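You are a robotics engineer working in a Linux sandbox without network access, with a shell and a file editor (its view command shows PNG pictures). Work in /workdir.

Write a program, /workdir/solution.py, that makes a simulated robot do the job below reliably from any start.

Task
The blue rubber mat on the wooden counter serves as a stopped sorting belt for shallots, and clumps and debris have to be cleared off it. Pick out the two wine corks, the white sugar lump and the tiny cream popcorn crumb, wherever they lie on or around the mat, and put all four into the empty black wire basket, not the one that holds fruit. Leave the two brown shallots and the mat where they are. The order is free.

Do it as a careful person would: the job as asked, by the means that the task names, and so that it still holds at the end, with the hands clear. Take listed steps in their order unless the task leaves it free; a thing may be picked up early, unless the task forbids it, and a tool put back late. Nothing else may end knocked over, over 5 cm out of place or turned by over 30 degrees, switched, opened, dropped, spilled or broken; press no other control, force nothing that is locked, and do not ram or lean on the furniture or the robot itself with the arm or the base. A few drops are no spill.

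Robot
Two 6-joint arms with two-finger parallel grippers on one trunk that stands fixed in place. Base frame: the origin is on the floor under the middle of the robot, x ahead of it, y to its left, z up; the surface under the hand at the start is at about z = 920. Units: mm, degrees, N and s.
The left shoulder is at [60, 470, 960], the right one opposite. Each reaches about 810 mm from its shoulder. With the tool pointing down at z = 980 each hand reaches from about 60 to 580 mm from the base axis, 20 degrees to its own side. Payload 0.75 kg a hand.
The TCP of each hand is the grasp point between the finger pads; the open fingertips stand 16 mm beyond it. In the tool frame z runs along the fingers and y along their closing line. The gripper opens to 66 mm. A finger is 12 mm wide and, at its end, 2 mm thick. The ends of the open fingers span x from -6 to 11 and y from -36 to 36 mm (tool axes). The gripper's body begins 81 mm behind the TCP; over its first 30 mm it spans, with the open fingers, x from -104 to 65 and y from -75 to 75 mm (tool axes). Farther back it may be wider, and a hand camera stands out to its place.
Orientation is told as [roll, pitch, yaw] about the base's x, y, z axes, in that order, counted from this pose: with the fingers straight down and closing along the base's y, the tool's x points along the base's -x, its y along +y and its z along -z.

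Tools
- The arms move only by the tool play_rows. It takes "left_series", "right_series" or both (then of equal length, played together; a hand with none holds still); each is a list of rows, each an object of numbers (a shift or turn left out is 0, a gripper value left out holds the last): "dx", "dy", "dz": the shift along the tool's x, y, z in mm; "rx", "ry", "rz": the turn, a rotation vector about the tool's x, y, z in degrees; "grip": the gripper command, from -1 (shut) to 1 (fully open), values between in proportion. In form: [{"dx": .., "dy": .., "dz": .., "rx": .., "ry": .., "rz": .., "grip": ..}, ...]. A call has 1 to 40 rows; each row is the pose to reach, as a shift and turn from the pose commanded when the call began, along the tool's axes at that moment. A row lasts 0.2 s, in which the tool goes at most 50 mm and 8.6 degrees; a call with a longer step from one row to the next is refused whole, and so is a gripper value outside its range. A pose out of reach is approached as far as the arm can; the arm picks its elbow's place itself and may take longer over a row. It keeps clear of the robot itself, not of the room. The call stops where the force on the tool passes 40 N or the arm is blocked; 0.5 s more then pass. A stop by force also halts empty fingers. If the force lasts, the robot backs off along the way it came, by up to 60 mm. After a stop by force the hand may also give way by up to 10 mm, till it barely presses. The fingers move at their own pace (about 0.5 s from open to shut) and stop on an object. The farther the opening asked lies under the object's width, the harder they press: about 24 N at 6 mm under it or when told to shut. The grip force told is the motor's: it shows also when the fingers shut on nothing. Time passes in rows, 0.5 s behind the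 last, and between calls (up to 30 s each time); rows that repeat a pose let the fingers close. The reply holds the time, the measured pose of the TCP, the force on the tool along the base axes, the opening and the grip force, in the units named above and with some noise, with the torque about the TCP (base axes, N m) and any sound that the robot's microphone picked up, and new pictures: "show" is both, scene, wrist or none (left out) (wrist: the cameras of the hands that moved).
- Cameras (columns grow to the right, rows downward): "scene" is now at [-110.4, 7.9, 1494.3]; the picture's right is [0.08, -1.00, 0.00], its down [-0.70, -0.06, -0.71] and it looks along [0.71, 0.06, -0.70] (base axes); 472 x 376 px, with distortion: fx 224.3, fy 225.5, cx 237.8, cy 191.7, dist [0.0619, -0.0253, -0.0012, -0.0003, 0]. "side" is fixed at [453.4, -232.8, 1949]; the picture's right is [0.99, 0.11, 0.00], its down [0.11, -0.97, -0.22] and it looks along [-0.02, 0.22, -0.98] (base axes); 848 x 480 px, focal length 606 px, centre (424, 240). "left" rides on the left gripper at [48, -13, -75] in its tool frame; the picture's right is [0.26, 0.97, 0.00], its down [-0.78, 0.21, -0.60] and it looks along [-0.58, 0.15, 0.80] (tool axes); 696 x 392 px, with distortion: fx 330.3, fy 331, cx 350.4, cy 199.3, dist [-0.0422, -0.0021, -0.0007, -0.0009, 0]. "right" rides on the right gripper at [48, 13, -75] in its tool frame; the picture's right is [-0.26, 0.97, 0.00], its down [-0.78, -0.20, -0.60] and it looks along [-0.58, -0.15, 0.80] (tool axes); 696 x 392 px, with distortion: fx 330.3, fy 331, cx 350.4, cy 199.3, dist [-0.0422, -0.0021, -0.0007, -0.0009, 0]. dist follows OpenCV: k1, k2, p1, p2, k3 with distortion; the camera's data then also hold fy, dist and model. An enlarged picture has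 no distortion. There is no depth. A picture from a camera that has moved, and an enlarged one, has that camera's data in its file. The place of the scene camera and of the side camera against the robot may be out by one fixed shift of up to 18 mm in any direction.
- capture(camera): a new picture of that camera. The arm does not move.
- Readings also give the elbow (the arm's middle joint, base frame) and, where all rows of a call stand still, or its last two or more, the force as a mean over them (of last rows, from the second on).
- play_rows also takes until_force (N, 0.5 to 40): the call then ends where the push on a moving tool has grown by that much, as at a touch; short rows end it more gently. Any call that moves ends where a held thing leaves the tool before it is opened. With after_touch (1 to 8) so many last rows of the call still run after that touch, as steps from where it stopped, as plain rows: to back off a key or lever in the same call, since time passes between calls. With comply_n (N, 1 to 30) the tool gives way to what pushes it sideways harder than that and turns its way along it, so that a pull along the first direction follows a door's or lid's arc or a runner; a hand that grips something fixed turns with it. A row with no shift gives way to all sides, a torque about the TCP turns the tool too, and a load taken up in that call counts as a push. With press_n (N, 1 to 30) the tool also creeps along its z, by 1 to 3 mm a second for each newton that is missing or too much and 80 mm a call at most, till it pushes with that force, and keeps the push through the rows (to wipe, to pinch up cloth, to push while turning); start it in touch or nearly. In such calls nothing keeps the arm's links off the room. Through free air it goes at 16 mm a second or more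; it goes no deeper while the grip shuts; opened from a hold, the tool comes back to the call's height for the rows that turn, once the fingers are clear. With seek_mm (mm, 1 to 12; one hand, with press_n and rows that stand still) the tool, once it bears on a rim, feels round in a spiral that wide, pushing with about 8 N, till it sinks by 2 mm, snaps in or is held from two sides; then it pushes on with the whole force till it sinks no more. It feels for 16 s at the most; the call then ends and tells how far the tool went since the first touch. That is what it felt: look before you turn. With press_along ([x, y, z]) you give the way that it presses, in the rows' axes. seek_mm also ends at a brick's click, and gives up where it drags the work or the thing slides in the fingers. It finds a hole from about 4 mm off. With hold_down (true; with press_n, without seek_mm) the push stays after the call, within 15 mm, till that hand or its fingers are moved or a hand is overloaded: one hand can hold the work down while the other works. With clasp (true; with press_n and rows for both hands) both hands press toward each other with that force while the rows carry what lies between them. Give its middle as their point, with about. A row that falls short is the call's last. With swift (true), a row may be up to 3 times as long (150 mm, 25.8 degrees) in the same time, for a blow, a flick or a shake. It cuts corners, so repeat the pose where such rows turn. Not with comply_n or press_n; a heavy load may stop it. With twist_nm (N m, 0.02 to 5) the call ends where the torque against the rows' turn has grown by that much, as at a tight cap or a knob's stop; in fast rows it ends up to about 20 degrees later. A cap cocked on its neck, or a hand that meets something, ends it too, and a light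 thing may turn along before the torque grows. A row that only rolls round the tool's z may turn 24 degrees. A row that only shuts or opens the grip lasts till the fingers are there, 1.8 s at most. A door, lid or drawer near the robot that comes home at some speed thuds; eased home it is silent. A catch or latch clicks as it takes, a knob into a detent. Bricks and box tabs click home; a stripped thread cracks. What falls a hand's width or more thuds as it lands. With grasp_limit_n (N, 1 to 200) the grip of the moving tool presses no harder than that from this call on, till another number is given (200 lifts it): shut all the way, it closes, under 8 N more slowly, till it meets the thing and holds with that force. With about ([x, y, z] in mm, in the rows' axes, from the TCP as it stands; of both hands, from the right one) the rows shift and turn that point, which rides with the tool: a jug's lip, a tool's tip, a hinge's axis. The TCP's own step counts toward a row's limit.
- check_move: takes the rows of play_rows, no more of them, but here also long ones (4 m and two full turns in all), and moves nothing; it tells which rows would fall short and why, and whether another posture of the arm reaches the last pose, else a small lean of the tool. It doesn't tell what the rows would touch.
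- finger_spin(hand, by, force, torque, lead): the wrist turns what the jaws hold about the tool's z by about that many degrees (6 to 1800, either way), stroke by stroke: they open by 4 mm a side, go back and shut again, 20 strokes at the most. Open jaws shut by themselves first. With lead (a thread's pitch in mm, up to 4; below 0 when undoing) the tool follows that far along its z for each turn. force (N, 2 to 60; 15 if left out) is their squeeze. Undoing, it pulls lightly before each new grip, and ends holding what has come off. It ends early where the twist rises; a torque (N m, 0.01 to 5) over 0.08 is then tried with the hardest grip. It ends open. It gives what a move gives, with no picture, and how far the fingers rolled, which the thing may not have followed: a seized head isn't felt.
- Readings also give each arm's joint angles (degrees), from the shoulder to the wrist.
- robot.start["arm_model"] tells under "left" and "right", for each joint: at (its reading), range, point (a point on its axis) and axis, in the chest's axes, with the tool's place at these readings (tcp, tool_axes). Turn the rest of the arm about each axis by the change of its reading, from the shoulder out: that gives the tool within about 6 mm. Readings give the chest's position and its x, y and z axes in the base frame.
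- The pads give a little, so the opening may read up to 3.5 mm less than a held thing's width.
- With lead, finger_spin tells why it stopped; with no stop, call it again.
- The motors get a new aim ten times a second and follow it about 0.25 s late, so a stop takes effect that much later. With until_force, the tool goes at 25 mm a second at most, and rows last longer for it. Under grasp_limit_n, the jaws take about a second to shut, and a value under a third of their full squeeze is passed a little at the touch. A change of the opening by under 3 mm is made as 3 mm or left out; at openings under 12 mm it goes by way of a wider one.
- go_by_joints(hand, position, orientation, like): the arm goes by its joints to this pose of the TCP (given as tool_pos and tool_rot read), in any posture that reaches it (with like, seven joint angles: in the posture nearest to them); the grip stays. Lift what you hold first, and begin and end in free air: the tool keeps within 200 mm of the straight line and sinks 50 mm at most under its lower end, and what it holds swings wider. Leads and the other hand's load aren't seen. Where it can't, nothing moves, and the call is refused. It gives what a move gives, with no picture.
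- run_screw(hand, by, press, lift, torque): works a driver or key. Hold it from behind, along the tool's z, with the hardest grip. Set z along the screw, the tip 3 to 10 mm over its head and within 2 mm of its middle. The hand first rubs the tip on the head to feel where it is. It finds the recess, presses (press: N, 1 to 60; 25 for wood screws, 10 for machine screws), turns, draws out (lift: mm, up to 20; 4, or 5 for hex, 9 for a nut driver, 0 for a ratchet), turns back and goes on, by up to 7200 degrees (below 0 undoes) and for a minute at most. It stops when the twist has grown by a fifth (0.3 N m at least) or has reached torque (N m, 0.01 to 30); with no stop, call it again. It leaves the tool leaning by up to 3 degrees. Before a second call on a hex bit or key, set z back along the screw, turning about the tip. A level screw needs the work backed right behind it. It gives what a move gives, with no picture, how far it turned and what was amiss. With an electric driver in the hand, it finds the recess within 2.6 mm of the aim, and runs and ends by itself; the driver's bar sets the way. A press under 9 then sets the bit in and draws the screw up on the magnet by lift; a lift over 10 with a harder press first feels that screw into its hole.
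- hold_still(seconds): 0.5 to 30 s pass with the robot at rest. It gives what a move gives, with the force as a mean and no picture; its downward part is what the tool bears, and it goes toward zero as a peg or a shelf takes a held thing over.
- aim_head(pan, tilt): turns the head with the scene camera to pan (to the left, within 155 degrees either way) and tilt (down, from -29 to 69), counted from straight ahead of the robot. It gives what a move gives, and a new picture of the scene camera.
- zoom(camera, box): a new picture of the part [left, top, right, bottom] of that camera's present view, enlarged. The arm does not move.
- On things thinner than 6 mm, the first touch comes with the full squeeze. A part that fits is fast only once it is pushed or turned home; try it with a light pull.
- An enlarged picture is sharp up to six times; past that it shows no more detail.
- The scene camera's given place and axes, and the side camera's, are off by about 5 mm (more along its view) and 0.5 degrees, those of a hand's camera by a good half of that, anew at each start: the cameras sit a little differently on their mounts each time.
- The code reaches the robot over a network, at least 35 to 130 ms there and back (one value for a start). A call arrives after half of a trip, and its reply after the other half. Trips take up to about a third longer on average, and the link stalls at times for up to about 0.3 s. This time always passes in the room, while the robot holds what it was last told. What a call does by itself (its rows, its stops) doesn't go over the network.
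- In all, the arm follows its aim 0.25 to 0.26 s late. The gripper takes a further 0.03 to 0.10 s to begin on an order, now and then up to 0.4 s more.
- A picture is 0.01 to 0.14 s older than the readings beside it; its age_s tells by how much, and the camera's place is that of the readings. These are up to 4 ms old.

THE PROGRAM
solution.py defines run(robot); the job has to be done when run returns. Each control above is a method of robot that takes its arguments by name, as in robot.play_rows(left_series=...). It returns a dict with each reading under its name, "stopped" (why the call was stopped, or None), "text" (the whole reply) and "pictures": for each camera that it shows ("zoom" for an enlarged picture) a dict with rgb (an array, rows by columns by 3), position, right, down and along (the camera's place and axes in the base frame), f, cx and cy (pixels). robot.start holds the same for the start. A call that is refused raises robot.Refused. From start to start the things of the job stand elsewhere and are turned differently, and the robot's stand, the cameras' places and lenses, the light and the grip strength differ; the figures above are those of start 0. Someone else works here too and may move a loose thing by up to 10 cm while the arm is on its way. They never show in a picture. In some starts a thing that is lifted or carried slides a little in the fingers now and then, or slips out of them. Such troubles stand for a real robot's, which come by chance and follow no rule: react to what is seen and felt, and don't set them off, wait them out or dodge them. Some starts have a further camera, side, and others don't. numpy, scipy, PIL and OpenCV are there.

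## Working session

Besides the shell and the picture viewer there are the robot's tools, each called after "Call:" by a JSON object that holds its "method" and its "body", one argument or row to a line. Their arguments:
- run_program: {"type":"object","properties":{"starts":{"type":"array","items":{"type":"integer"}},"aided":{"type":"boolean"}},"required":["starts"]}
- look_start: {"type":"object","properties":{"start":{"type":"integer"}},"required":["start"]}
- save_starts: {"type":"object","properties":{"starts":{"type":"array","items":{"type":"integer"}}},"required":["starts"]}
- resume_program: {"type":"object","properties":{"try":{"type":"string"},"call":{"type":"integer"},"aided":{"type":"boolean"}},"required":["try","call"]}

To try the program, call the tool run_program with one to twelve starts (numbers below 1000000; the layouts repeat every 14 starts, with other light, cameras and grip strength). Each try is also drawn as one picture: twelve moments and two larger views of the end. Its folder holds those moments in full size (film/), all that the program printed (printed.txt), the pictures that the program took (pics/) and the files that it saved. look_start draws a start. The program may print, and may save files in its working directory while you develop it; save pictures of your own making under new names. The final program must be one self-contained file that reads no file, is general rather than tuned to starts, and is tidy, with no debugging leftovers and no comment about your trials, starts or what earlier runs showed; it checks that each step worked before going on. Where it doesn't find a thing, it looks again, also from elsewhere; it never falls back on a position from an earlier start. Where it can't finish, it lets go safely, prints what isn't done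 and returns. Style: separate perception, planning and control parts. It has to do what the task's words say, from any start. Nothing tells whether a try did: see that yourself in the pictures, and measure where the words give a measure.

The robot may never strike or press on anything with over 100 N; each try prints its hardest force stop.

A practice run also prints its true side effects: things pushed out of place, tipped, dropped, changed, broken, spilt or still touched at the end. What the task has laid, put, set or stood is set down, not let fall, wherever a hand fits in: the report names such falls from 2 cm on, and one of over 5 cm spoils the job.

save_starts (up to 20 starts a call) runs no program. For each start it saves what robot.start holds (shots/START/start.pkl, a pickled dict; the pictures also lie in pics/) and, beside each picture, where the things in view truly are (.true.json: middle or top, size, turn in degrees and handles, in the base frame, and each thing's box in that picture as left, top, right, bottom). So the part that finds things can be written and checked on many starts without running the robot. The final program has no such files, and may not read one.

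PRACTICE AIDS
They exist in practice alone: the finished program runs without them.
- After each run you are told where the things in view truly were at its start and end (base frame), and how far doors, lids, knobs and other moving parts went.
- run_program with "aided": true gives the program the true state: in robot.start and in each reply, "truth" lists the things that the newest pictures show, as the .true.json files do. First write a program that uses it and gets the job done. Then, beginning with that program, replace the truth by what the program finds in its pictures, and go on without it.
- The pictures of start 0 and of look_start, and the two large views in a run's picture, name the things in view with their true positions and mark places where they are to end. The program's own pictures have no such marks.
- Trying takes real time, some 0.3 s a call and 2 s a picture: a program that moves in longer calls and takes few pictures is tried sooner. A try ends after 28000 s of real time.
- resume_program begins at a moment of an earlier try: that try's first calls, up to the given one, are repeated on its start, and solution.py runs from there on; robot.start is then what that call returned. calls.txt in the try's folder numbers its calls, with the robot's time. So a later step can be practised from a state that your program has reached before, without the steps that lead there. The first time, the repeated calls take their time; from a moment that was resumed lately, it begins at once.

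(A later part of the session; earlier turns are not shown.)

```bash
cd /workdir && cat parts/d_control.py parts/e_task.py
```

```text
# ======================================================================================
# Control
# ======================================================================================

def read_joints(reply, hand):
    """An arm's joint angles, with their rounding made up for by the finer reading of the TCP."""
    kinematics = Kinematics(hand)
    joints = np.delete(reply[f"{hand}_joint angles"], 2) * JOINT_SIGNS[hand]
    place = kinematics.pose(joints)[0]
    slopes = (kinematics.pose(joints + 0.01 * np.eye(6))[0] - place).T / 0.01
    return joints + np.linalg.pinv(slopes) @ (reply[f"{hand}_tool_pos"] - place)


class Arm:
    """Moves one soft arm along joint paths, aiming ahead of each joint by its sag and its friction."""
    MOST_ROWS = 36

    def __init__(self, robot, hand):
        self.robot, self.hand = robot, hand
        self.kinematics = Kinematics(hand)
        self.drag = np.zeros(6)  # where each joint rests in its band of friction, from -1 to 1
        self.roughness = np.ones(6)
        self.read(robot.start)

    def read(self, reply):
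        self.joints = read_joints(reply, self.hand)
        self.opening = reply[f"{self.hand}_gripper_width"]

    def sag_and_friction(self, joints):
        """The joints' lags in degrees; those of shoulder and elbow grow with the weight that they bear."""
        elbow, wrist, tcp = (((point - SHOULDER[self.hand])[..., :2] * heading(joints[..., 0])).sum(-1)
                             for point in self.kinematics.chain(joints)[:3])
        outboard = 0.0083 * wrist + 0.004 * tcp
        torques = np.multiply.outer(outboard + 0.0081 * elbow, np.eye(6)[1])
        torques += np.multiply.outer(outboard - 0.0123 * elbow, np.eye(6)[2])
        sag = [0, 0, 0, 0, -0.07, 0] - torques * [0, 0.15, 0.1, 0, 0, 0]
        friction = [0.12, 0.55, 0, 0.12, 0.2, 0.2] + np.abs(torques) * [0, 0.065, 0.14, 0, 0, 0]
        return sag, friction * self.roughness

    def play(self, rows, **options):
        """Play rows. Returns False if a force that may be mere friction has stopped them."""
        try:
            reply = self.robot.play_rows(**{f"{self.hand}_series": rows}, **options)
        except self.robot.Refused as refusal:
            raise Trouble(f"the {self.hand} arm refused a move: {refusal}") from refusal
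        self.read(reply)
        if reply["stopped"]:
            self.drag = np.zeros(6)
            if "force" not in reply["stopped"] or self.joints[2] > STRETCHED_ELBOW + 10:
                raise Trouble(f"the {self.hand} arm was {reply['stopped']}")
        return not reply["stopped"]

    def track(self, path, rest, opening):
        """Play a finely divided path that begins at the present posture. Returns whether it was played through."""
        drags = [self.drag]
        for change in np.diff(path, axis=0):
            drags.append(np.clip(drags[-1] + change / 0.03, -1, 1))
        sag, friction = self.sag_and_friction(path)
        aims = self.kinematics.subdivide(path + sag + friction * drags, 45, 8)
        for first in range(0, len(aims) - 1, self.MOST_ROWS):
            places, axes = self.kinematics.pose(aims[first:first + self.MOST_ROWS + 1])
            steps = np.c_[(places[1:] - places[0]) @ axes[0], rotation_vector(axes[0].T @ axes[1:])]
            rows = [dict(zip(("dx", "dy", "dz", "rx", "ry", "rz"), row)) for row in steps.tolist()]
            if opening is not None:
                rows[0]["grip"] = grip_command(opening)
            if not self.play(rows + rows[-1:] * rest):
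                return False
        self.drag = drags[-1]
        return True

    def follow(self, path, step=28, rest=0, opening=None):
        """Go through joint postures, at most step mm a row, and then rest for some rows."""
        for _ in range(3):
            path = self.kinematics.subdivide(np.vstack([self.joints, path]), step, step / 5)
            if self.track(path, rest, opening):
                return
            path = path[min(self.error(path).argmin() + 1, len(path) - 1):]
        raise Trouble(f"the {self.hand} arm keeps being stopped by a force")

    def error(self, goal):
        return length(self.kinematics.pose(goal)[0] - self.kinematics.pose(self.joints)[0])

    def settle(self, goal, tolerance):
        """Set the arm right in free air, and learn its friction from how far the joints that reverse fall short."""
        for _ in range(3):
            if self.error(goal) > tolerance:
                before = self.drag
                self.follow(goal, 8, rest=2)
                short = np.clip((goal - self.joints) * self.drag / self.sag_and_friction(goal)[1], -0.5, 0.5)
                self.roughness = np.clip(self.roughness * (1 + 0.25 * short * (before * self.drag < -0.99)), 0.6, 1.6)

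    def approach(self, path, tolerance):
        """Go slowly along a path, set right short of its end, and land. Returns how far off its end the hand stays."""
        self.follow(path[:-1], 10, rest=2)
        if self.error(path[-2]) < 10:
            self.settle(path[-2], 1.3 * tolerance)
            self.follow(path[-1], 4, rest=2)
            for slack in (1, 1.5):
                if slack * tolerance < self.error(path[-1]) < 8:
                    self.follow(path[-1], 4, rest=2)
        return self.error(path[-1])

    def withdraw(self, path):
        """Go back along a path to its beginning, from the nearest point of it."""
        self.follow(path[max(self.error(path).argmin() - 1, 0)::-1], 12)

    def grip(self, opening, force=None):
        options = {} if force is None else {"grasp_limit_n": force}
        self.play([{"grip": grip_command(opening)}] * 3, **options)

    def picture(self):
        self.read(self.robot.hold_still(seconds=0.6))
        return View.of(self.robot.capture(camera=self.hand)["pictures"][self.hand])


def grip_command(opening):
    return float(np.clip(2 * opening / FULL_OPENING - 1, -1, 1))


class Head:
    """The head camera. It stays as last aimed and takes enlarged pictures of places."""

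    def __init__(self, robot):
        self.robot, self.wide = robot, None

    def aim(self, pan, tilt):
        self.wide = View.of(self.robot.aim_head(pan=pan, tilt=tilt)["pictures"]["scene"])
        return self.wide

    def zoom(self, points):
        pixels = self.wide.project(points)
        low = np.clip(np.floor(pixels.min(0)) - 2, 0, self.wide.size - 20)
        high = np.clip(np.ceil(pixels.max(0)) + 2, low + 20, self.wide.size)
        reply = self.robot.zoom(camera="scene", box=[int(v) for v in (*low, *high)])
        return View.of(reply["pictures"]["zoom"])


# ======================================================================================
# The job
# ======================================================================================

GRIP_FORCE = {"cork": 14, "sugar lump": 12, "popcorn crumb": 10}
HEAD_AIMS = ((0, 42), (0, 30), (25, 42), (-25, 42), (0, 55), (50, 42), (-50, 42))
CALIBRATION_LOOKS = (  # the point of the mat (ahead and to the left, as seen from the arm), yaw, lean, height
    (-60, 0, 0, -5, 1190), (-130, 130, 35, 10, 1100), (60, 130, -30, 25, 1090),
    (130, 0, 0, 35, 1090), (60, -130, 30, 25, 1090), (-130, -130, -35, 5, 1100),
)
SPARE_LOOKS = ((0, 0, 45, 10, 1160), (0, 0, -45, 10, 1160), (-180, 0, 0, 15, 1130))


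class Job:
    def __init__(self, robot):
        self.arms = {hand: Arm(robot, hand) for hand in HANDS}
        self.head, self.head_calibration = Head(robot), HeadCalibration()
        self.calibrations = {hand: HandCalibration(hand, View.of(robot.start["pictures"][hand]), arm.joints)
                             for hand, arm in self.arms.items()}
        self.world = self.planner = None
        self.loads = {}
        self.failures = []

    # ---- Moving about ----

    def go(self, hand, goal, opening=None, rest=0):
        arm = self.arms[hand]
        widest = max(arm.opening, opening or 0)
        arm.follow(self.planner.route(hand, arm.joints, goal, widest, self.loads.get(hand)), rest=rest, opening=opening)

    def park(self):
        """Take both hands out of the head camera's view of the counter."""
        for hand, arm in self.arms.items():
            home = arm.kinematics.joints(SHOULDER[hand] + [200, 0, 200], tool_axes(0, 10))
            if arm.error(home) > 60:
                if self.planner:
                    self.go(hand, home)
                else:
                    arm.follow(home)

    # ---- Looking ----

    def find_work(self):
        """Aim the head at the mat and the empty basket, and calibrate it."""
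        for aim in HEAD_AIMS:
            wide = self.head.aim(*aim)
            mat = find_mat(wide)
            if mat is None:
                continue
            self.head_calibration = HeadCalibration()
            mat = self.head_calibration.fit(self.head.zoom(mat.corners(15)), mat, camera_too=True)
            if mat is None:
                continue
            wide = self.head_calibration.correct(wide)
            fruit = find_fruit(wide, mat.centre)
            for centre, _ in find_rims(wide, mat.centre, 650, 3.0)[:3]:
                if fruit is None or length(centre - fruit) > RIM_RADIUS + 60:
                    self.world = World(mat, centre, fruit)
                    if self.sight_basket(30, 0.24) is not None:
                        self.planner = Planner(self.world, self.calibrations)
                        return
        raise Trouble("the mat and the empty basket were not both found")

    def sight_basket(self, reach, least_contrast):
        """Look for the basket near its last place. Returns how far it has moved, or None if it is not seen."""
        world = self.world
        view = self.head_calibration.correct(self.head.zoom(at_height(world.basket + circle(RIM_RADIUS + reach), RIM_Z)))
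        rims = find_rims(view, world.basket, reach, 1.0)
        if not rims or rims[0][1] < least_contrast:
            return None
        return world.move_basket(rims[0][0]) if length(rims[0][0] - world.basket) > 2.5 else 0.0

    def basket_moved(self):
        return (self.sight_basket(115, 0.17) or 0) > 5

    def take_in(self, view, hidden=()):
        """Bring the map up to date from a corrected picture; returns the things that it shows."""
        world = self.world
        top = TopView(view, Grid(world.mat.centre, MAT_HALF + 170), [basket_outline(world.basket), *hidden])
        top.weigh_mat(world.mat)
        top.weigh_wood(world.mat)
        found = find_things(top, world.mat.inset(top.grid.places) > 3, world.mat.surface_z,
                            [thing for thing in world.loose if thing.score >= World.SURE])
        world.take_in(top, found)
        return found

    def survey(self):
        self.park()
        self.basket_moved()
        mat = self.world.mat
        view = self.head.zoom(np.vstack([mat.corners(15), mat.corners() + [0, 0, 45]]))
        self.take_in(self.head_calibration.correct(view))

    def look_with(self, hand):
        """Take a picture with a hand's camera, and refine the calibration and the map by it."""
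        arm, calibration = self.arms[hand], self.calibrations[hand]
        view = arm.picture()
        calibration.add(view, self.world.mat)
        calibration.fit()
        return self.take_in(calibration.correct(view), calibration.finger_outlines(view, arm.opening))

    def calibrate(self, hand):
        calibration, mat, views = self.calibrations[hand], self.world.mat, []
        for looks in (CALIBRATION_LOOKS, SPARE_LOOKS):
            for ahead, aside, *wishes in looks:
                target = at_height(mat.centre, MAT_Z) + turn(2, bearing(hand, mat.centre)) @ [ahead, aside, 0]
                goal = self.planner.look(hand, target, *wishes)
                if goal is not None:
                    self.go(hand, goal, FULL_OPENING, rest=2)
                    views.append(self.arms[hand].picture())
                    calibration.add(views[-1], mat)
            if views:
                calibration.fit_mount(views)
                if calibration.fit() >= 4:
                    break
        else:
            raise Trouble(f"the {hand} hand could not be calibrated against the mat")
        for view in views:
            self.take_in(calibration.correct(view), calibration.finger_outlines(view, FULL_OPENING))

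    def look_into_basket(self, hand):
        goal = self.planner.look(hand, at_height(self.world.basket, BASKET_FLOOR_Z), 0, 0, 1100)
        if goal is not None:
            self.go(hand, goal, FULL_OPENING, rest=2)
            self.arms[hand].picture()

    # ---- Picking and putting ----

    def line_up(self, reach):
        """Bring a hand to the stand-off of a pick, sighting the thing afresh. Returns the pick as then planned."""
        hand, arm, planner = reach.hand, self.arms[reach.hand], self.planner
        self.go(hand, planner.raised(hand, reach.standoff, OVER_THE_RIM + 16), reach.opening)
        if self.basket_moved():
            raise Trouble("the basket has been moved")
        for _ in range(4):
            self.go(hand, reach.standoff, reach.opening, rest=2)
            self.look_with(hand)
            kind, thing = reach.load.thing.kind, self.world.nearest_like(reach.load.thing, 30)
            if thing is None:
                raise Trouble(f"the {kind} is not where it was")
            reach = planner.pick(hand, thing, reach.load.lean, like=reach, failures=self.failures_at(thing))
            if reach is None:
                raise Trouble(f"the {hand} hand cannot get at the {kind}")
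            if arm.error(reach.standoff) < 15 and np.abs(reach.standoff - arm.joints).max() < 12:
                break
        else:
            self.go(hand, reach.standoff, reach.opening)
        arm.follow(reach.standoff, 10, opening=reach.opening)
        return reach

    def pick(self, reach):
        arm, load = self.arms[reach.hand], reach.load
        try:
            if arm.approach(reach.path, 1.4) > 6:
                raise Trouble(f"something holds the {reach.hand} hand back from the {load.thing.kind}")
            arm.grip(0, GRIP_FORCE[load.thing.kind])
            if not self.holds(reach.hand, load):
                closed_to = arm.opening
                arm.grip(reach.opening)
                raise Trouble(f"the fingers shut to {closed_to:.0f} mm at the {load.thing.kind}")
            self.loads[reach.hand] = replace(load, width=arm.opening + 1)
            self.world.loose.remove(load.thing)
        finally:
            arm.withdraw(reach.path)

    def holds(self, hand, load):
        """Whether the fingers stand as far apart as they would with this load between them."""
        return 0.8 * np.ptp(load.thing.shape.points, axis=0).min() - 4.5 < self.arms[hand].opening < load.width + 7

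    def failures_at(self, thing):
        return [reach for reach in self.failures if length(reach.load.thing.foot - thing.foot) < 15]

    def put(self, hand, plan, register):
        """Set a hand's load down where plan(hand, load, failures) says, and enter it in a register."""
        arm, load, failures = self.arms[hand], self.loads[hand], []
        for _ in range(5):
            reach = plan(hand, load, failures)
            if reach is None:
                break
            self.go(hand, reach.standoff, rest=1)
            if self.basket_moved():
                continue
            try:
                arm.follow(reach.path[:4], 10)
                if self.basket_moved():
                    continue
                if arm.approach(reach.path[4:], 3.0) > 14:
                    failures.append(reach)
                    continue
                if not self.holds(hand, load):
                    raise Trouble(f"the {load.thing.kind} has slipped out")
                arm.grip(reach.opening)
                del self.loads[hand]
                register.append(reach.load.thing)
                return
            finally:
                arm.withdraw(reach.path)
        raise Trouble(f"no way to set the {load.thing.kind} down")

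    def let_go(self):
        """Set down on the mat whatever a hand still holds."""
        for hand, load in list(self.loads.items()):
            if self.holds(hand, load):
                self.put(hand, partial(self.planner.put_on_mat, hand), self.world.loose)
            else:
                del self.loads[hand]

    def move_next(self):
        """Move the thing that is easiest to get at: into the basket, or to where the other hand can take it."""
        transfer = self.planner.next_transfer(self.world.debris, self.failures_at)
        if transfer is None:
            raise Trouble("no hand can get at what is left")
        reach, taker = transfer.pick, transfer.taker
        try:
            reach = self.line_up(reach)
            self.pick(reach)
        except Trouble:
            self.failures.append(reach)
            raise
        if taker:
            self.put(reach.hand, partial(self.planner.put_on_mat, taker), self.world.loose)
        else:
            self.put(reach.hand, self.planner.put_in_basket, self.world.stored)
            self.look_into_basket(reach.hand)

    def run(self):
        self.park()
        self.find_work()
        self.survey()
        for hand in HANDS:
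            self.calibrate(hand)
            self.park()
        for _ in range(14):
            try:
                self.let_go()
                self.survey()
                if not self.world.debris:
                    break
                self.move_next()
            except Trouble as trouble:
                print(trouble)
        self.park()
        print("missing", self.world.missing)


def run(robot):
    Job(robot).run()
```

```bash
cd /workdir && cat parts/z_dev.py parts/y_wood.py dev/wood.py dev/common.py dev/ed.py dev/pics.py; ls runs
```

```text
# ---------------- development wrapper (not part of the final program) ----------------
import pickle, traceback, time, functools
np.set_printoptions(precision=1, suppress=True, linewidth=220)
LOG, LINES = [], []
NOW = [0.0]


def note(*a):
    LINES.append(f"[{len(LOG):3d} {NOW[0]:6.1f}] " + " ".join(str(x) for x in a))


_print = print
def print(*a):
    note("PRINT", *a)
    _print(f"[{len(LOG)}]", *a)


class Recorder:
    def __init__(self, robot):
        self._r, self.start, self.Refused = robot, robot.start, robot.Refused
        self._keep("start", {}, robot.start)

    def _keep(self, name, kw, r):
        d = {k: v for k, v in r.items() if k != "pictures"}
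        d["pictures"] = {c: dict(p) for c, p in r.get("pictures", {}).items()}
        d["call"], d["kw"] = name, kw
        NOW[0] = r.get("time", NOW[0])
        LOG.append(d)
        if r.get("stopped"):
            note("STOPPED", r["stopped"], r.get("left_force"), r.get("right_force"))
        for line in r.get("text", "").split("\n"):
            if "sound" in line.lower() or "heard" in line.lower():
                note("SOUND", line)

    def __getattr__(self, name):
        f = getattr(self._r, name)
        def call(**kw):
            r = f(**kw)
            self._keep(name, kw, r)
            return r
        return call


def tell(t):
    return f"{t.kind[:5]}{'' if t.shape.usual else '*'}({t.foot[0]:.0f},{t.foot[1]:.0f} y{t.yaw % 180:.0f} s{t.score:.2f})"


def tell_reach(r):
    if r is None:
        return None
    return (f"{r.hand} {tell(r.load.thing)} yaw {r.load.yaw:.0f} lean {r.load.lean:.0f} open {r.opening:.0f} "
            f"bend {r.path[:, 2].min() - 11.3:.0f} cost {r.cost:.1f}")


def after(cls, name, say):
    f = getattr(cls, name)
    @functools.wraps(f)
    def g(self, *a, **k):
        r = f(self, *a, **k)
        s = say(self, r, *a, **k)
        if s is not None:
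            note(name, s)
        return r
    setattr(cls, name, g)


def before(cls, name, say):
    f = getattr(cls, name)
    @functools.wraps(f)
    def g(self, *a, **k):
        note(">" + name, say(self, *a, **k))
        return f(self, *a, **k)
    setattr(cls, name, g)


def err(arm, goal):
    return arm.kinematics.pose(arm.joints)[0] - arm.kinematics.pose(goal)[0]


after(Job, "take_in", lambda s, r, *a, **k: " ".join(map(tell, r)))
after(Job, "survey", lambda s, r, *a, **k: "MAP " + " ".join(map(tell, s.world.loose)) + " | stored " + " ".join(map(tell, s.world.stored)))
after(Job, "find_work", lambda s, r: f"{s.world.mat} basket {s.world.basket} fruit {s.world.fruit} head {s.head_calibration.values}")
after(Job, "sight_basket", lambda s, r, *a: f"{r} {s.world.basket}" if r != 0 else None)
after(Job, "calibrate", lambda s, r, h: f"{h} {s.calibrations[h].values} good {s.calibrations[h].fit()}/{len(s.calibrations[h].sightings)}")
before(Job, "line_up", lambda s, r: tell_reach(r))
after(Planner, "next_transfer", lambda s, r, *a: r and f"taker {r.taker} cost {r.cost:.1f} diff {r.difficulty:.1f}")
after(Arm, "approach", lambda s, r, p, t: f"{s.hand} err {err(s, p[-1])} joints {s.joints - p[-1]} force {LOG[-1][s.hand + '_force']}")
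after(Arm, "grip", lambda s, r, *a, **k: f"{s.hand} {a} width {s.opening} force {LOG[-1][s.hand + '_grasp_force']}")
after(Arm, "follow", lambda s, r, p, *a, **k: f"{s.hand} to {s.kinematics.pose(np.atleast_2d(p)[-1])[0]} err {err(s, np.atleast_2d(p)[-1])} F {LOG[-1][s.hand + '_force']} w {s.opening}")
_approach = Arm.approach
JOB = []
def approach(self, path, tolerance):
    job = JOB[0]
    f = __import__("sys")._getframe(1)
    r = f.f_locals.get("reach")
    if r is not None:
        note("REACH", tell_reach(r), "tcp", job.planner.kinematics(self.hand).pose(path[-1])[0])
    result = _approach(self, path, tolerance)
    if DEV_PICTURES:
        job.head.zoom(job.planner.kinematics(self.hand).pose(path[-1])[0] + np.array([[-50, -50, -20], [50, 50, 60], [50, -50, 60], [-50, 50, -20]]))
        self.robot.capture(camera=self.hand)
    return result
Arm.approach = approach
DEV_PICTURES = False


def run(robot):
    t0 = time.process_time()
    try:
        job = Job(Recorder(robot))
        JOB.append(job)
        job.run()
    except Exception:
        note(traceback.format_exc())
        _print(traceback.format_exc()[-900:])
    _print("cpu %.0f s, robot time %.0f s, calls %d" % (time.process_time() - t0, NOW[0], len(LOG)))
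    open("log.txt", "w").write("\n".join(LINES) + "\n")
    pickle.dump(LOG, open("log.pkl", "wb"))


# data collection: put the things on the wood, and take pictures
def tiles(job):
    c = job.world.mat.centre
    for dx, dy in ((-160, -300), (-160, 0), (160, -300)):
        job.head.zoom(Mat(c + [dx, dy], 0).corners(-10))

def scatter(job):
    job.park(); job.find_work(); job.survey()
    for hand in HANDS:
        job.calibrate(hand); job.park()
    note("REFERENCE"); tiles(job)
    c, planner = job.world.mat.centre, job.planner
    spots = [c + s for s in SPOTS]
    def on_wood(hand, load, failures=()):
        site = lambda xy: (COUNTER_Z, (length(xy - spots[0]) / 10) ** 2)
        if len(spots) == 1:
            load = replace(load, thing=replace(load.thing))
            r = planner.put(hand, load, spots[0], 15, site, 60, 14, failures)
            if r: r.path[:, 5] += 40; r.path[:, 1] -= 0.7
            return r
        return planner.put(hand, load, spots[0], 15, site, 60, 6, failures)
    planner.put_in_basket = on_wood
    job.look_into_basket = lambda hand: spots.pop(0)
    for _ in range(12):
        try:
            job.let_go(); job.survey()
            job.world.loose = [t for t in job.world.loose if job.world.mat.inset(t.foot) > 0]
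            if not job.world.debris or not spots: break
            job.move_next()
        except Trouble as t:
            print(t)
    job.park(); note("TILES"); tiles(job)
    for t in job.world.stored:
        for lean, h in ((0, 1090), (20, 1130)):
            g = planner.look("right", t.foot, 0, lean, h)
            if g is not None:
                job.go("right", g, 66, rest=2); note("LOOK", tell(t)); job.arms["right"].picture()
        r = planner.pick("right", t, but_stored=None) if False else None
        job.world.stored, keep = [], job.world.stored
        r = planner.pick("right", t)
        job.world.stored = keep
        if r:
            job.go("right", r.standoff, r.opening, rest=2); note("STANDOFF", tell(t)); job.arms["right"].picture()
    job.park()
    pickle.dump(dict(mat=(c, job.world.mat.yaw), basket=job.world.basket, head=job.head_calibration.values,
                     hands={h: job.calibrations[h].values for h in HANDS}), open("state.pkl", "wb"))
    job.arms["left"].robot.play_rows(left_series=[{}], right_series=[{}], show="both")
SPOTS = [(-110, -215), (-140, -275), (-135, -345), (-130, -410)]
Job.run = scatter
import pickle,sys,time
from final import *
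from common import montage
from t3 import MAT,BAS
np.set_printoptions(precision=2,suppress=True,linewidth=200)
RUNS={'008_start7':(46,182),'008_start3':(45,185),'008_start20':(45,172)}
def cases(run):
    L=pickle.load(open(f'../runs/{run}/log.pkl','rb')); S=pickle.load(open(f'../runs/{run}/state.pkl','rb'))
    mat=Mat(*S['mat']); lay=int(run.split('start')[1])%14
    head=HeadCalibration(); head.values=S['head']
    cal=HandCalibration('right',View.of(L[0]['pictures']['right']),read_joints(L[0],'right')); cal.values=S['hands']['right']
    ref,first=RUNS[run]; T={}
    for i in range(first-1,len(L)):
        for t in L[i].get('truth') or []:
            if t['name'] in ('wine cork','sugar lump','popcorn crumb'): T[tuple(t['centre'][:2])]=t['name']
    truth=[(n.replace('wine ',''),mat.centre+turn(2,mat.yaw)[:2,:2]@(np.array(p)-MAT[lay])) for p,n in T.items()]
    fruit=mat.centre+[110,-610]
    for i in list(range(ref-1,ref+2))+list(range(first-1,len(L)-1)):
        P=L[i]['pictures']
        if 'zoom' in P: yield i+1,mat,S['basket'],fruit,head.correct(View.of(P['zoom'])),[],truth if i>=first-1 else []
        elif 'right' in P:
            v=View.of(P['right']); yield i+1,mat,S['basket'],fruit,cal.correct(v),cal.finger_outlines(v,L[i-1]['right_gripper_width']),truth
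import pickle, json, glob, numpy as np, cv2
def load(i):
    return pickle.load(open(f'/workdir/shots/{i}/start.pkl','rb'))
def truth(i):
    T=[]
    for f in sorted(glob.glob(f'/workdir/shots/{i}/pics/*.true.json')):
        for t in json.load(open(f))['things']:
            if not any(u['name']==t['name'] and u['centre']==t['centre'] for u in T): T.append(t)
    return T
def montage(ims,cols,path,labels=None):
    h=max(i.shape[0] for i in ims); w=max(i.shape[1] for i in ims)
    rows=(len(ims)+cols-1)//cols
    M=np.zeros((rows*h,cols*w,3),np.uint8)
    for k,im in enumerate(ims):
        r,c=divmod(k,cols); M[r*h:r*h+im.shape[0],c*w:c*w+im.shape[1]]=im
        if labels is not None: cv2.putText(M,str(labels[k]),(c*w+5,r*h+20),0,0.7,(255,255,0),2)
    cv2.imwrite(path,M[...,::-1])
A,B,C,D,E,Z=[f'/workdir/parts/{n}' for n in ('a_geometry.py','b_perception.py','c_planning.py','d_control.py','e_task.py','z_dev.py')]
def sub(path, old, new, count=1):
    s=open(path).read(); assert old in s, (path, old[:70]); open(path,'w').write(s.replace(old,new,count))
def between(path, start, end, new):
    s=open(path).read(); a=s.index(start); b=s.index(end,a) if end else len(s); open(path,'w').write(s[:a]+new+s[b:])
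import pickle,sys,numpy as np,cv2
from common import montage
def pics(run,idx,cols=3,w=560,out='view/m.png'):
    L=pickle.load(open(f'/workdir/runs/{run}/log.pkl','rb')); ims=[];lab=[]
    for i in idx:
        for c,p in L[i-1]['pictures'].items():
            im=np.ascontiguousarray(p['rgb']); s=min(w/im.shape[1],w*0.8/im.shape[0])
            ims.append(cv2.resize(im,None,fx=s,fy=s,interpolation=cv2.INTER_AREA)); lab.append(f'{i} {c}')
    montage(ims,cols,'/workdir/dev/'+out,lab)
if __name__=='__main__':
    pics(sys.argv[1],[int(a) for a in sys.argv[2].split(',')],*map(int,sys.argv[3:]))
002_start0
003_start0
004_start0
004_start9
005_start0
006_start0
007_start2
007_start5
007_start8
007_start9
008_start20
008_start3
008_start7
```

```bash
cd /workdir/dev && cat w1.py t3.py t8.py; ls ../runs/008_start7 ../runs/008_start7/film | head -40; tail -30 ../runs/008_start7/log.txt
```

```text
from wood import *
ims=[];lab=[]
for run,idx in (('008_start7',(182,187,193,202)),('008_start3',(185,190,205)),('008_start20',(172,177,201))):
  for i,mat,bas,fruit,v,hid,truth in cases(run):
    if i not in idx: continue
    g=Grid(mat.centre+[-120,-300],170); top=TopView(v,g,[basket_outline(bas),*hid])
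    wood=top.known&(mat.inset(g.places)<-3.5)
    logs=np.log(cv2.GaussianBlur(top.rgb,(0,0),1.0)+10)
    ch=[stand_out(c,wood)*wood for c in (logs.mean(-1),logs[...,0]-logs[...,1],logs[...,1]-logs[...,2])]
    print(run,i,[round(1.48*np.median(np.abs(c[wood])),4) for c in ch],[ (n[:5],np.array([c[tuple(np.round(v.cast(np.r_[p,926. if n!='cork' else 941],923)-g.origin).astype(int)[::-1].clip(0,340))] for c in ch])) for n,p in truth])
    f=lambda c,s:np.repeat(np.clip(128+128*c/s,0,255)[...,None],3,-1)
    ims.append(np.hstack([top.rgb*wood[...,None],f(ch[1],0.08),f(ch[2],0.15)]).astype(np.uint8)[20:-20].transpose(1,0,2)[::-1,::-1].copy()); lab.append(f'{run[9:]} {i}')
ims=[np.hstack([im[60:290],im[401:631],im[742:972]]) for im in ims]
montage(ims,2,'view/m.png',lab)
from t1 import *
MAT=[(420,175),(500,203),(625,125),(579,175),(431,175),(542,275),(532,75),(462,175),(595,225),(550,92),(456,125),(460,175),(500,194),(550,229)]
BAS=[(508,-125),(560,-102),(695,-166),(600,-108),(403,-115),(602,-30),(559,-213),(509,-112),(655,-80),(610,-213),(516,-180),(520,-130),(560,-111),(534,-59)]
if __name__=='__main__':
  for i in range(20):
    s=load(i); v=View.of(s['pictures']['scene']); mat=find_mat(v)
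    m=np.array(MAT[i%14]); 
    if mat is None: print(i,'no mat'); mat=Mat(m*1.,0)
    f=find_fruit(v,mat.centre)
    print(i,mat.centre-m,[(c-BAS[i%14],round(float(x),2)) for c,x in find_rims(v,mat.centre,650,3.)[:3]],None if f is None else f-m-[110,-610],end=' ')
    for h in HANDS:
        w=View.of(s['pictures'][h]); c=HandCalibration(h,w,read_joints(s,h)); c.fit_mount([w]); print(c.prior[11:14],end=' ')
    print()
import pickle,sys,glob,numpy as np
from pics import *
ims=[];lab=[]
for run in sys.argv[1:]:
    L=pickle.load(open(f'/workdir/runs/{run}/log.pkl','rb'))
    idx=[i for i in range(60,len(L)-2) if L[i]['call']=='capture' and L[i-1]['call']=='hold_still' and L[i][ 'pictures'].get('right') is not None and L[i-1]['right_gripper_width']>64]
    for i in idx[-3:]:
        ims.append(cv2.resize(np.ascontiguousarray(L[i]['pictures']['right']['rgb']),None,fx=.8,fy=.8,interpolation=cv2.INTER_AREA)); lab.append(f'{run[4:]} {i+1}')
montage(ims,3,'view/m.png',lab)
../runs/008_start7:
calls.txt
film
film.png
log.pkl
log.txt
pics
printed.txt
solution.py
state.pkl

../runs/008_start7/film:
00_0s.png
01_14s.png
02_42s.png
03_62s.png
04_88s.png
05_113s.png
06_142s.png
07_173s.png
08_230s.png
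09_271s.png
10_336s.png
11_372s.png
[178  309.2] follow right to [ 336.4 -232.4 1014.5] err [1.1 0.1 4.1] F [0.2, 1.4, -8.0] w 34.1
[179  312.5] follow right to [ 260. -470. 1160.] err [-1.8  0.3 -0.5] F [1.3, 1.1, -7.6] w 34.1
[181  312.5] take_in shall(392,283 y81 s0.85) shall(594,287 y90 s0.88)
[181  312.5] survey MAP shall(392,283 y81 s0.85) shall(594,287 y90 s0.88) | stored sugar(359,-35 y137 s0.93) popco(328,-92 y47 s0.84) cork(330,-157 y146 s0.95) cork(340,-229 y179 s0.96)
[181  312.5] TILES
[185  317.6] follow right to [ 302.   -88.2 1088.5] err [ 1.9  1.5 -0.4] F [-10.6, -16.4, -10.4] w 66.0
[185  317.6] LOOK sugar(359,-35 y137 s0.93)
[188  321.0] follow right to [ 239.6 -161.  1126.7] err [-1.3 -3.4 -0.8] F [8.8, 10.7, 9.6] w 66.0
[188  321.0] LOOK sugar(359,-35 y137 s0.93)
[191  328.2] follow right to [ 333.3  -32.5 1008.5] err [-0.2  1.7 -0.4] F [-4.2, -8.1, -1.0] w 46.2
[191  328.2] STANDOFF sugar(359,-35 y137 s0.93)
[194  334.6] follow right to [ 279.  -130.3 1088.4] err [0.7 0.7 0.5] F [9.7, 15.5, 7.5] w 66.0
[194  334.6] LOOK popco(328,-92 y47 s0.84)
[197  338.2] follow right to [ 205.  -215.3 1126.2] err [-0.5 -1.6 -0.9] F [6.8, 8.1, 9.5] w 66.0
[197  338.2] LOOK popco(328,-92 y47 s0.84)
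[200  343.9] follow right to [ 299.  -121.5 1008.7] err [1.3 2.4 2.2] F [-8.0, -10.6, -3.9] w 38.1
[200  343.9] STANDOFF popco(328,-92 y47 s0.84)
[203  347.5] follow right to [ 277.  -190.5 1087.9] err [-0.8 -1.4  2.2] F [-2.0, -0.8, -8.5] w 66.0
[203  347.5] LOOK cork(330,-157 y146 s0.95)
[206  351.1] follow right to [ 195.2 -268.3 1125.6] err [-0.1  0.7 -2.2] F [6.8, 5.5, 8.0] w 66.0
[206  351.1] LOOK cork(330,-157 y146 s0.95)
[209  355.7] follow right to [ 305.3 -178.4 1019.1] err [2.7 3.  2.2] F [-9.8, -7.6, -6.1] w 48.0
[209  355.7] STANDOFF cork(330,-157 y146 s0.95)
[212  359.3] follow right to [ 283.2 -254.6 1087.3] err [-1.5 -1.5  0.1] F [0.4, 0.9, -7.7] w 66.0
[212  359.3] LOOK cork(340,-229 y179 s0.96)
[215  362.9] follow right to [ 190.6 -319.4 1125.1] err [ 0.4 -2.1 -1. ] F [6.1, 2.8, 9.9] w 66.0
[215  362.9] LOOK cork(340,-229 y179 s0.96)
[218  367.5] follow right to [ 311.9 -248.  1018. ] err [-2.1 -0.3 -1.7] F [-1.7, 0.6, 5.2] w 47.1
[218  367.5] STANDOFF cork(340,-229 y179 s0.96)
[221  371.7] follow right to [ 260. -470. 1160.] err [-0.2  2.2  2.6] F [0.3, 0.9, -9.5] w 47.1
```

View /workdir/start0/pics/000_scene.png

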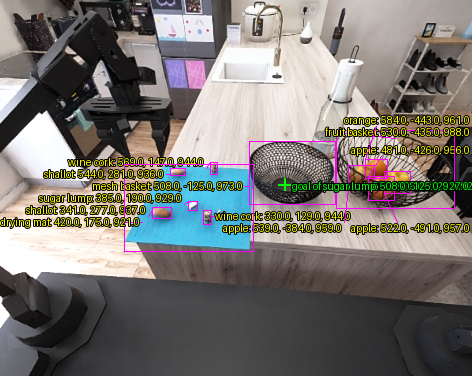

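```bash
cd /workdir/dev && export OMP_NUM_THREADS=1 OPENBLAS_NUM_THREADS=1 && python3 w1.py
```

```text
008_start7 182 [np.float32(0.0958), np.float32(0.0119), np.float32(0.0091)] [('cork', array([-0.36,  0.06,  0.11], dtype=float32)), ('cork', array([-0.75,  0.17,  0.25], dtype=float32)), ('popco', array([ 0.13, -0.03,  0.04], dtype=float32)), ('sugar', array([ 0.15, -0.03, -0.02], dtype=float32))]
008_start7 187 [np.float32(0.0998), np.float32(0.0104), np.float32(0.0097)] [('cork', array([-0., -0., -0.], dtype=float32)), ('cork', array([0., 0., 0.], dtype=float32)), ('popco', array([ 0.15, -0.01,  0.13], dtype=float32)), ('sugar', array([ 0.25, -0.07, -0.04], dtype=float32))]
008_start7 193 [np.float32(0.139), np.float32(0.0103), np.float32(0.0112)] [('cork', array([-0., -0., -0.], dtype=float32)), ('cork', array([ 0., -0., -0.], dtype=float32)), ('popco', array([ 0.32, -0.05,  0.05], dtype=float32)), ('sugar', array([ 0.34, -0.06, -0.04], dtype=float32))]
008_start7 202 [np.float32(0.116), np.float32(0.0105), np.float32(0.0093)] [('cork', array([-0.83,  0.24,  0.37], dtype=float32)), ('cork', array([-0., -0., -0.], dtype=float32)), ('popco', array([-0.09,  0.01,  0.16], dtype=float32)), ('sugar', array([-0.1 , -0.02,  0.01], dtype=float32))]
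008_start3 185 [np.float32(0.0465), np.float32(0.0082), np.float32(0.0084)] [('cork', array([-0.1 ,  0.11,  0.18], dtype=float32)), ('cork', array([-0.55,  0.17,  0.27], dtype=float32)), ('popco', array([-0.11,  0.01,  0.14], dtype=float32)), ('sugar', array([ 0.31, -0.07, -0.05], dtype=float32))]
008_start3 190 [np.float32(0.0704), np.float32(0.0088), np.float32(0.0083)] [('cork', array([-0.49,  0.18,  0.32], dtype=float32)), ('cork', array([-0.56,  0.15,  0.23], dtype=float32)), ('popco', array([-0.07,  0.01,  0.15], dtype=float32)), ('sugar', array([ 0.24, -0.06, -0.05], dtype=float32))]
008_start3 205 [np.float32(0.1082), np.float32(0.0107), np.float32(0.0093)] [('cork', array([0.07, 0.06, 0.13], dtype=float32)), ('cork', array([-0.67,  0.13,  0.18], dtype=float32)), ('popco', array([-0.34,  0.02,  0.17], dtype=float32)), ('sugar', array([ 0.19, -0.06, -0.04], dtype=float32))]
008_start20 172 [np.float32(0.0649), np.float32(0.0102), np.float32(0.008)] [('cork', array([-0.36,  0.13,  0.2 ], dtype=float32)), ('cork', array([-0.41,  0.11,  0.15], dtype=float32)), ('popco', array([ 0.18, -0.04,  0.05], dtype=float32)), ('sugar', array([ 0.21, -0.06, -0.03], dtype=float32))]
008_start20 177 [np.float32(0.0687), np.float32(0.0063), np.float32(0.0069)] [('cork', array([0.28, 0.02, 0.07], dtype=float32)), ('cork', array([-0., -0., -0.], dtype=float32)), ('popco', array([ 0.05, -0.01,  0.12], dtype=float32)), ('sugar', array([-0., -0., -0.], dtype=float32))]
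008_start20 201 [np.float32(0.1231), np.float32(0.0095), np.float32(0.0084)] [('cork', array([-0.71,  0.21,  0.35], dtype=float32)), ('cork', array([-0.4 ,  0.12,  0.19], dtype=float32)), ('popco', array([-0.19,  0.03,  0.18], dtype=float32)), ('sugar', array([ 0.14, -0.05, -0.03], dtype=float32))]
```

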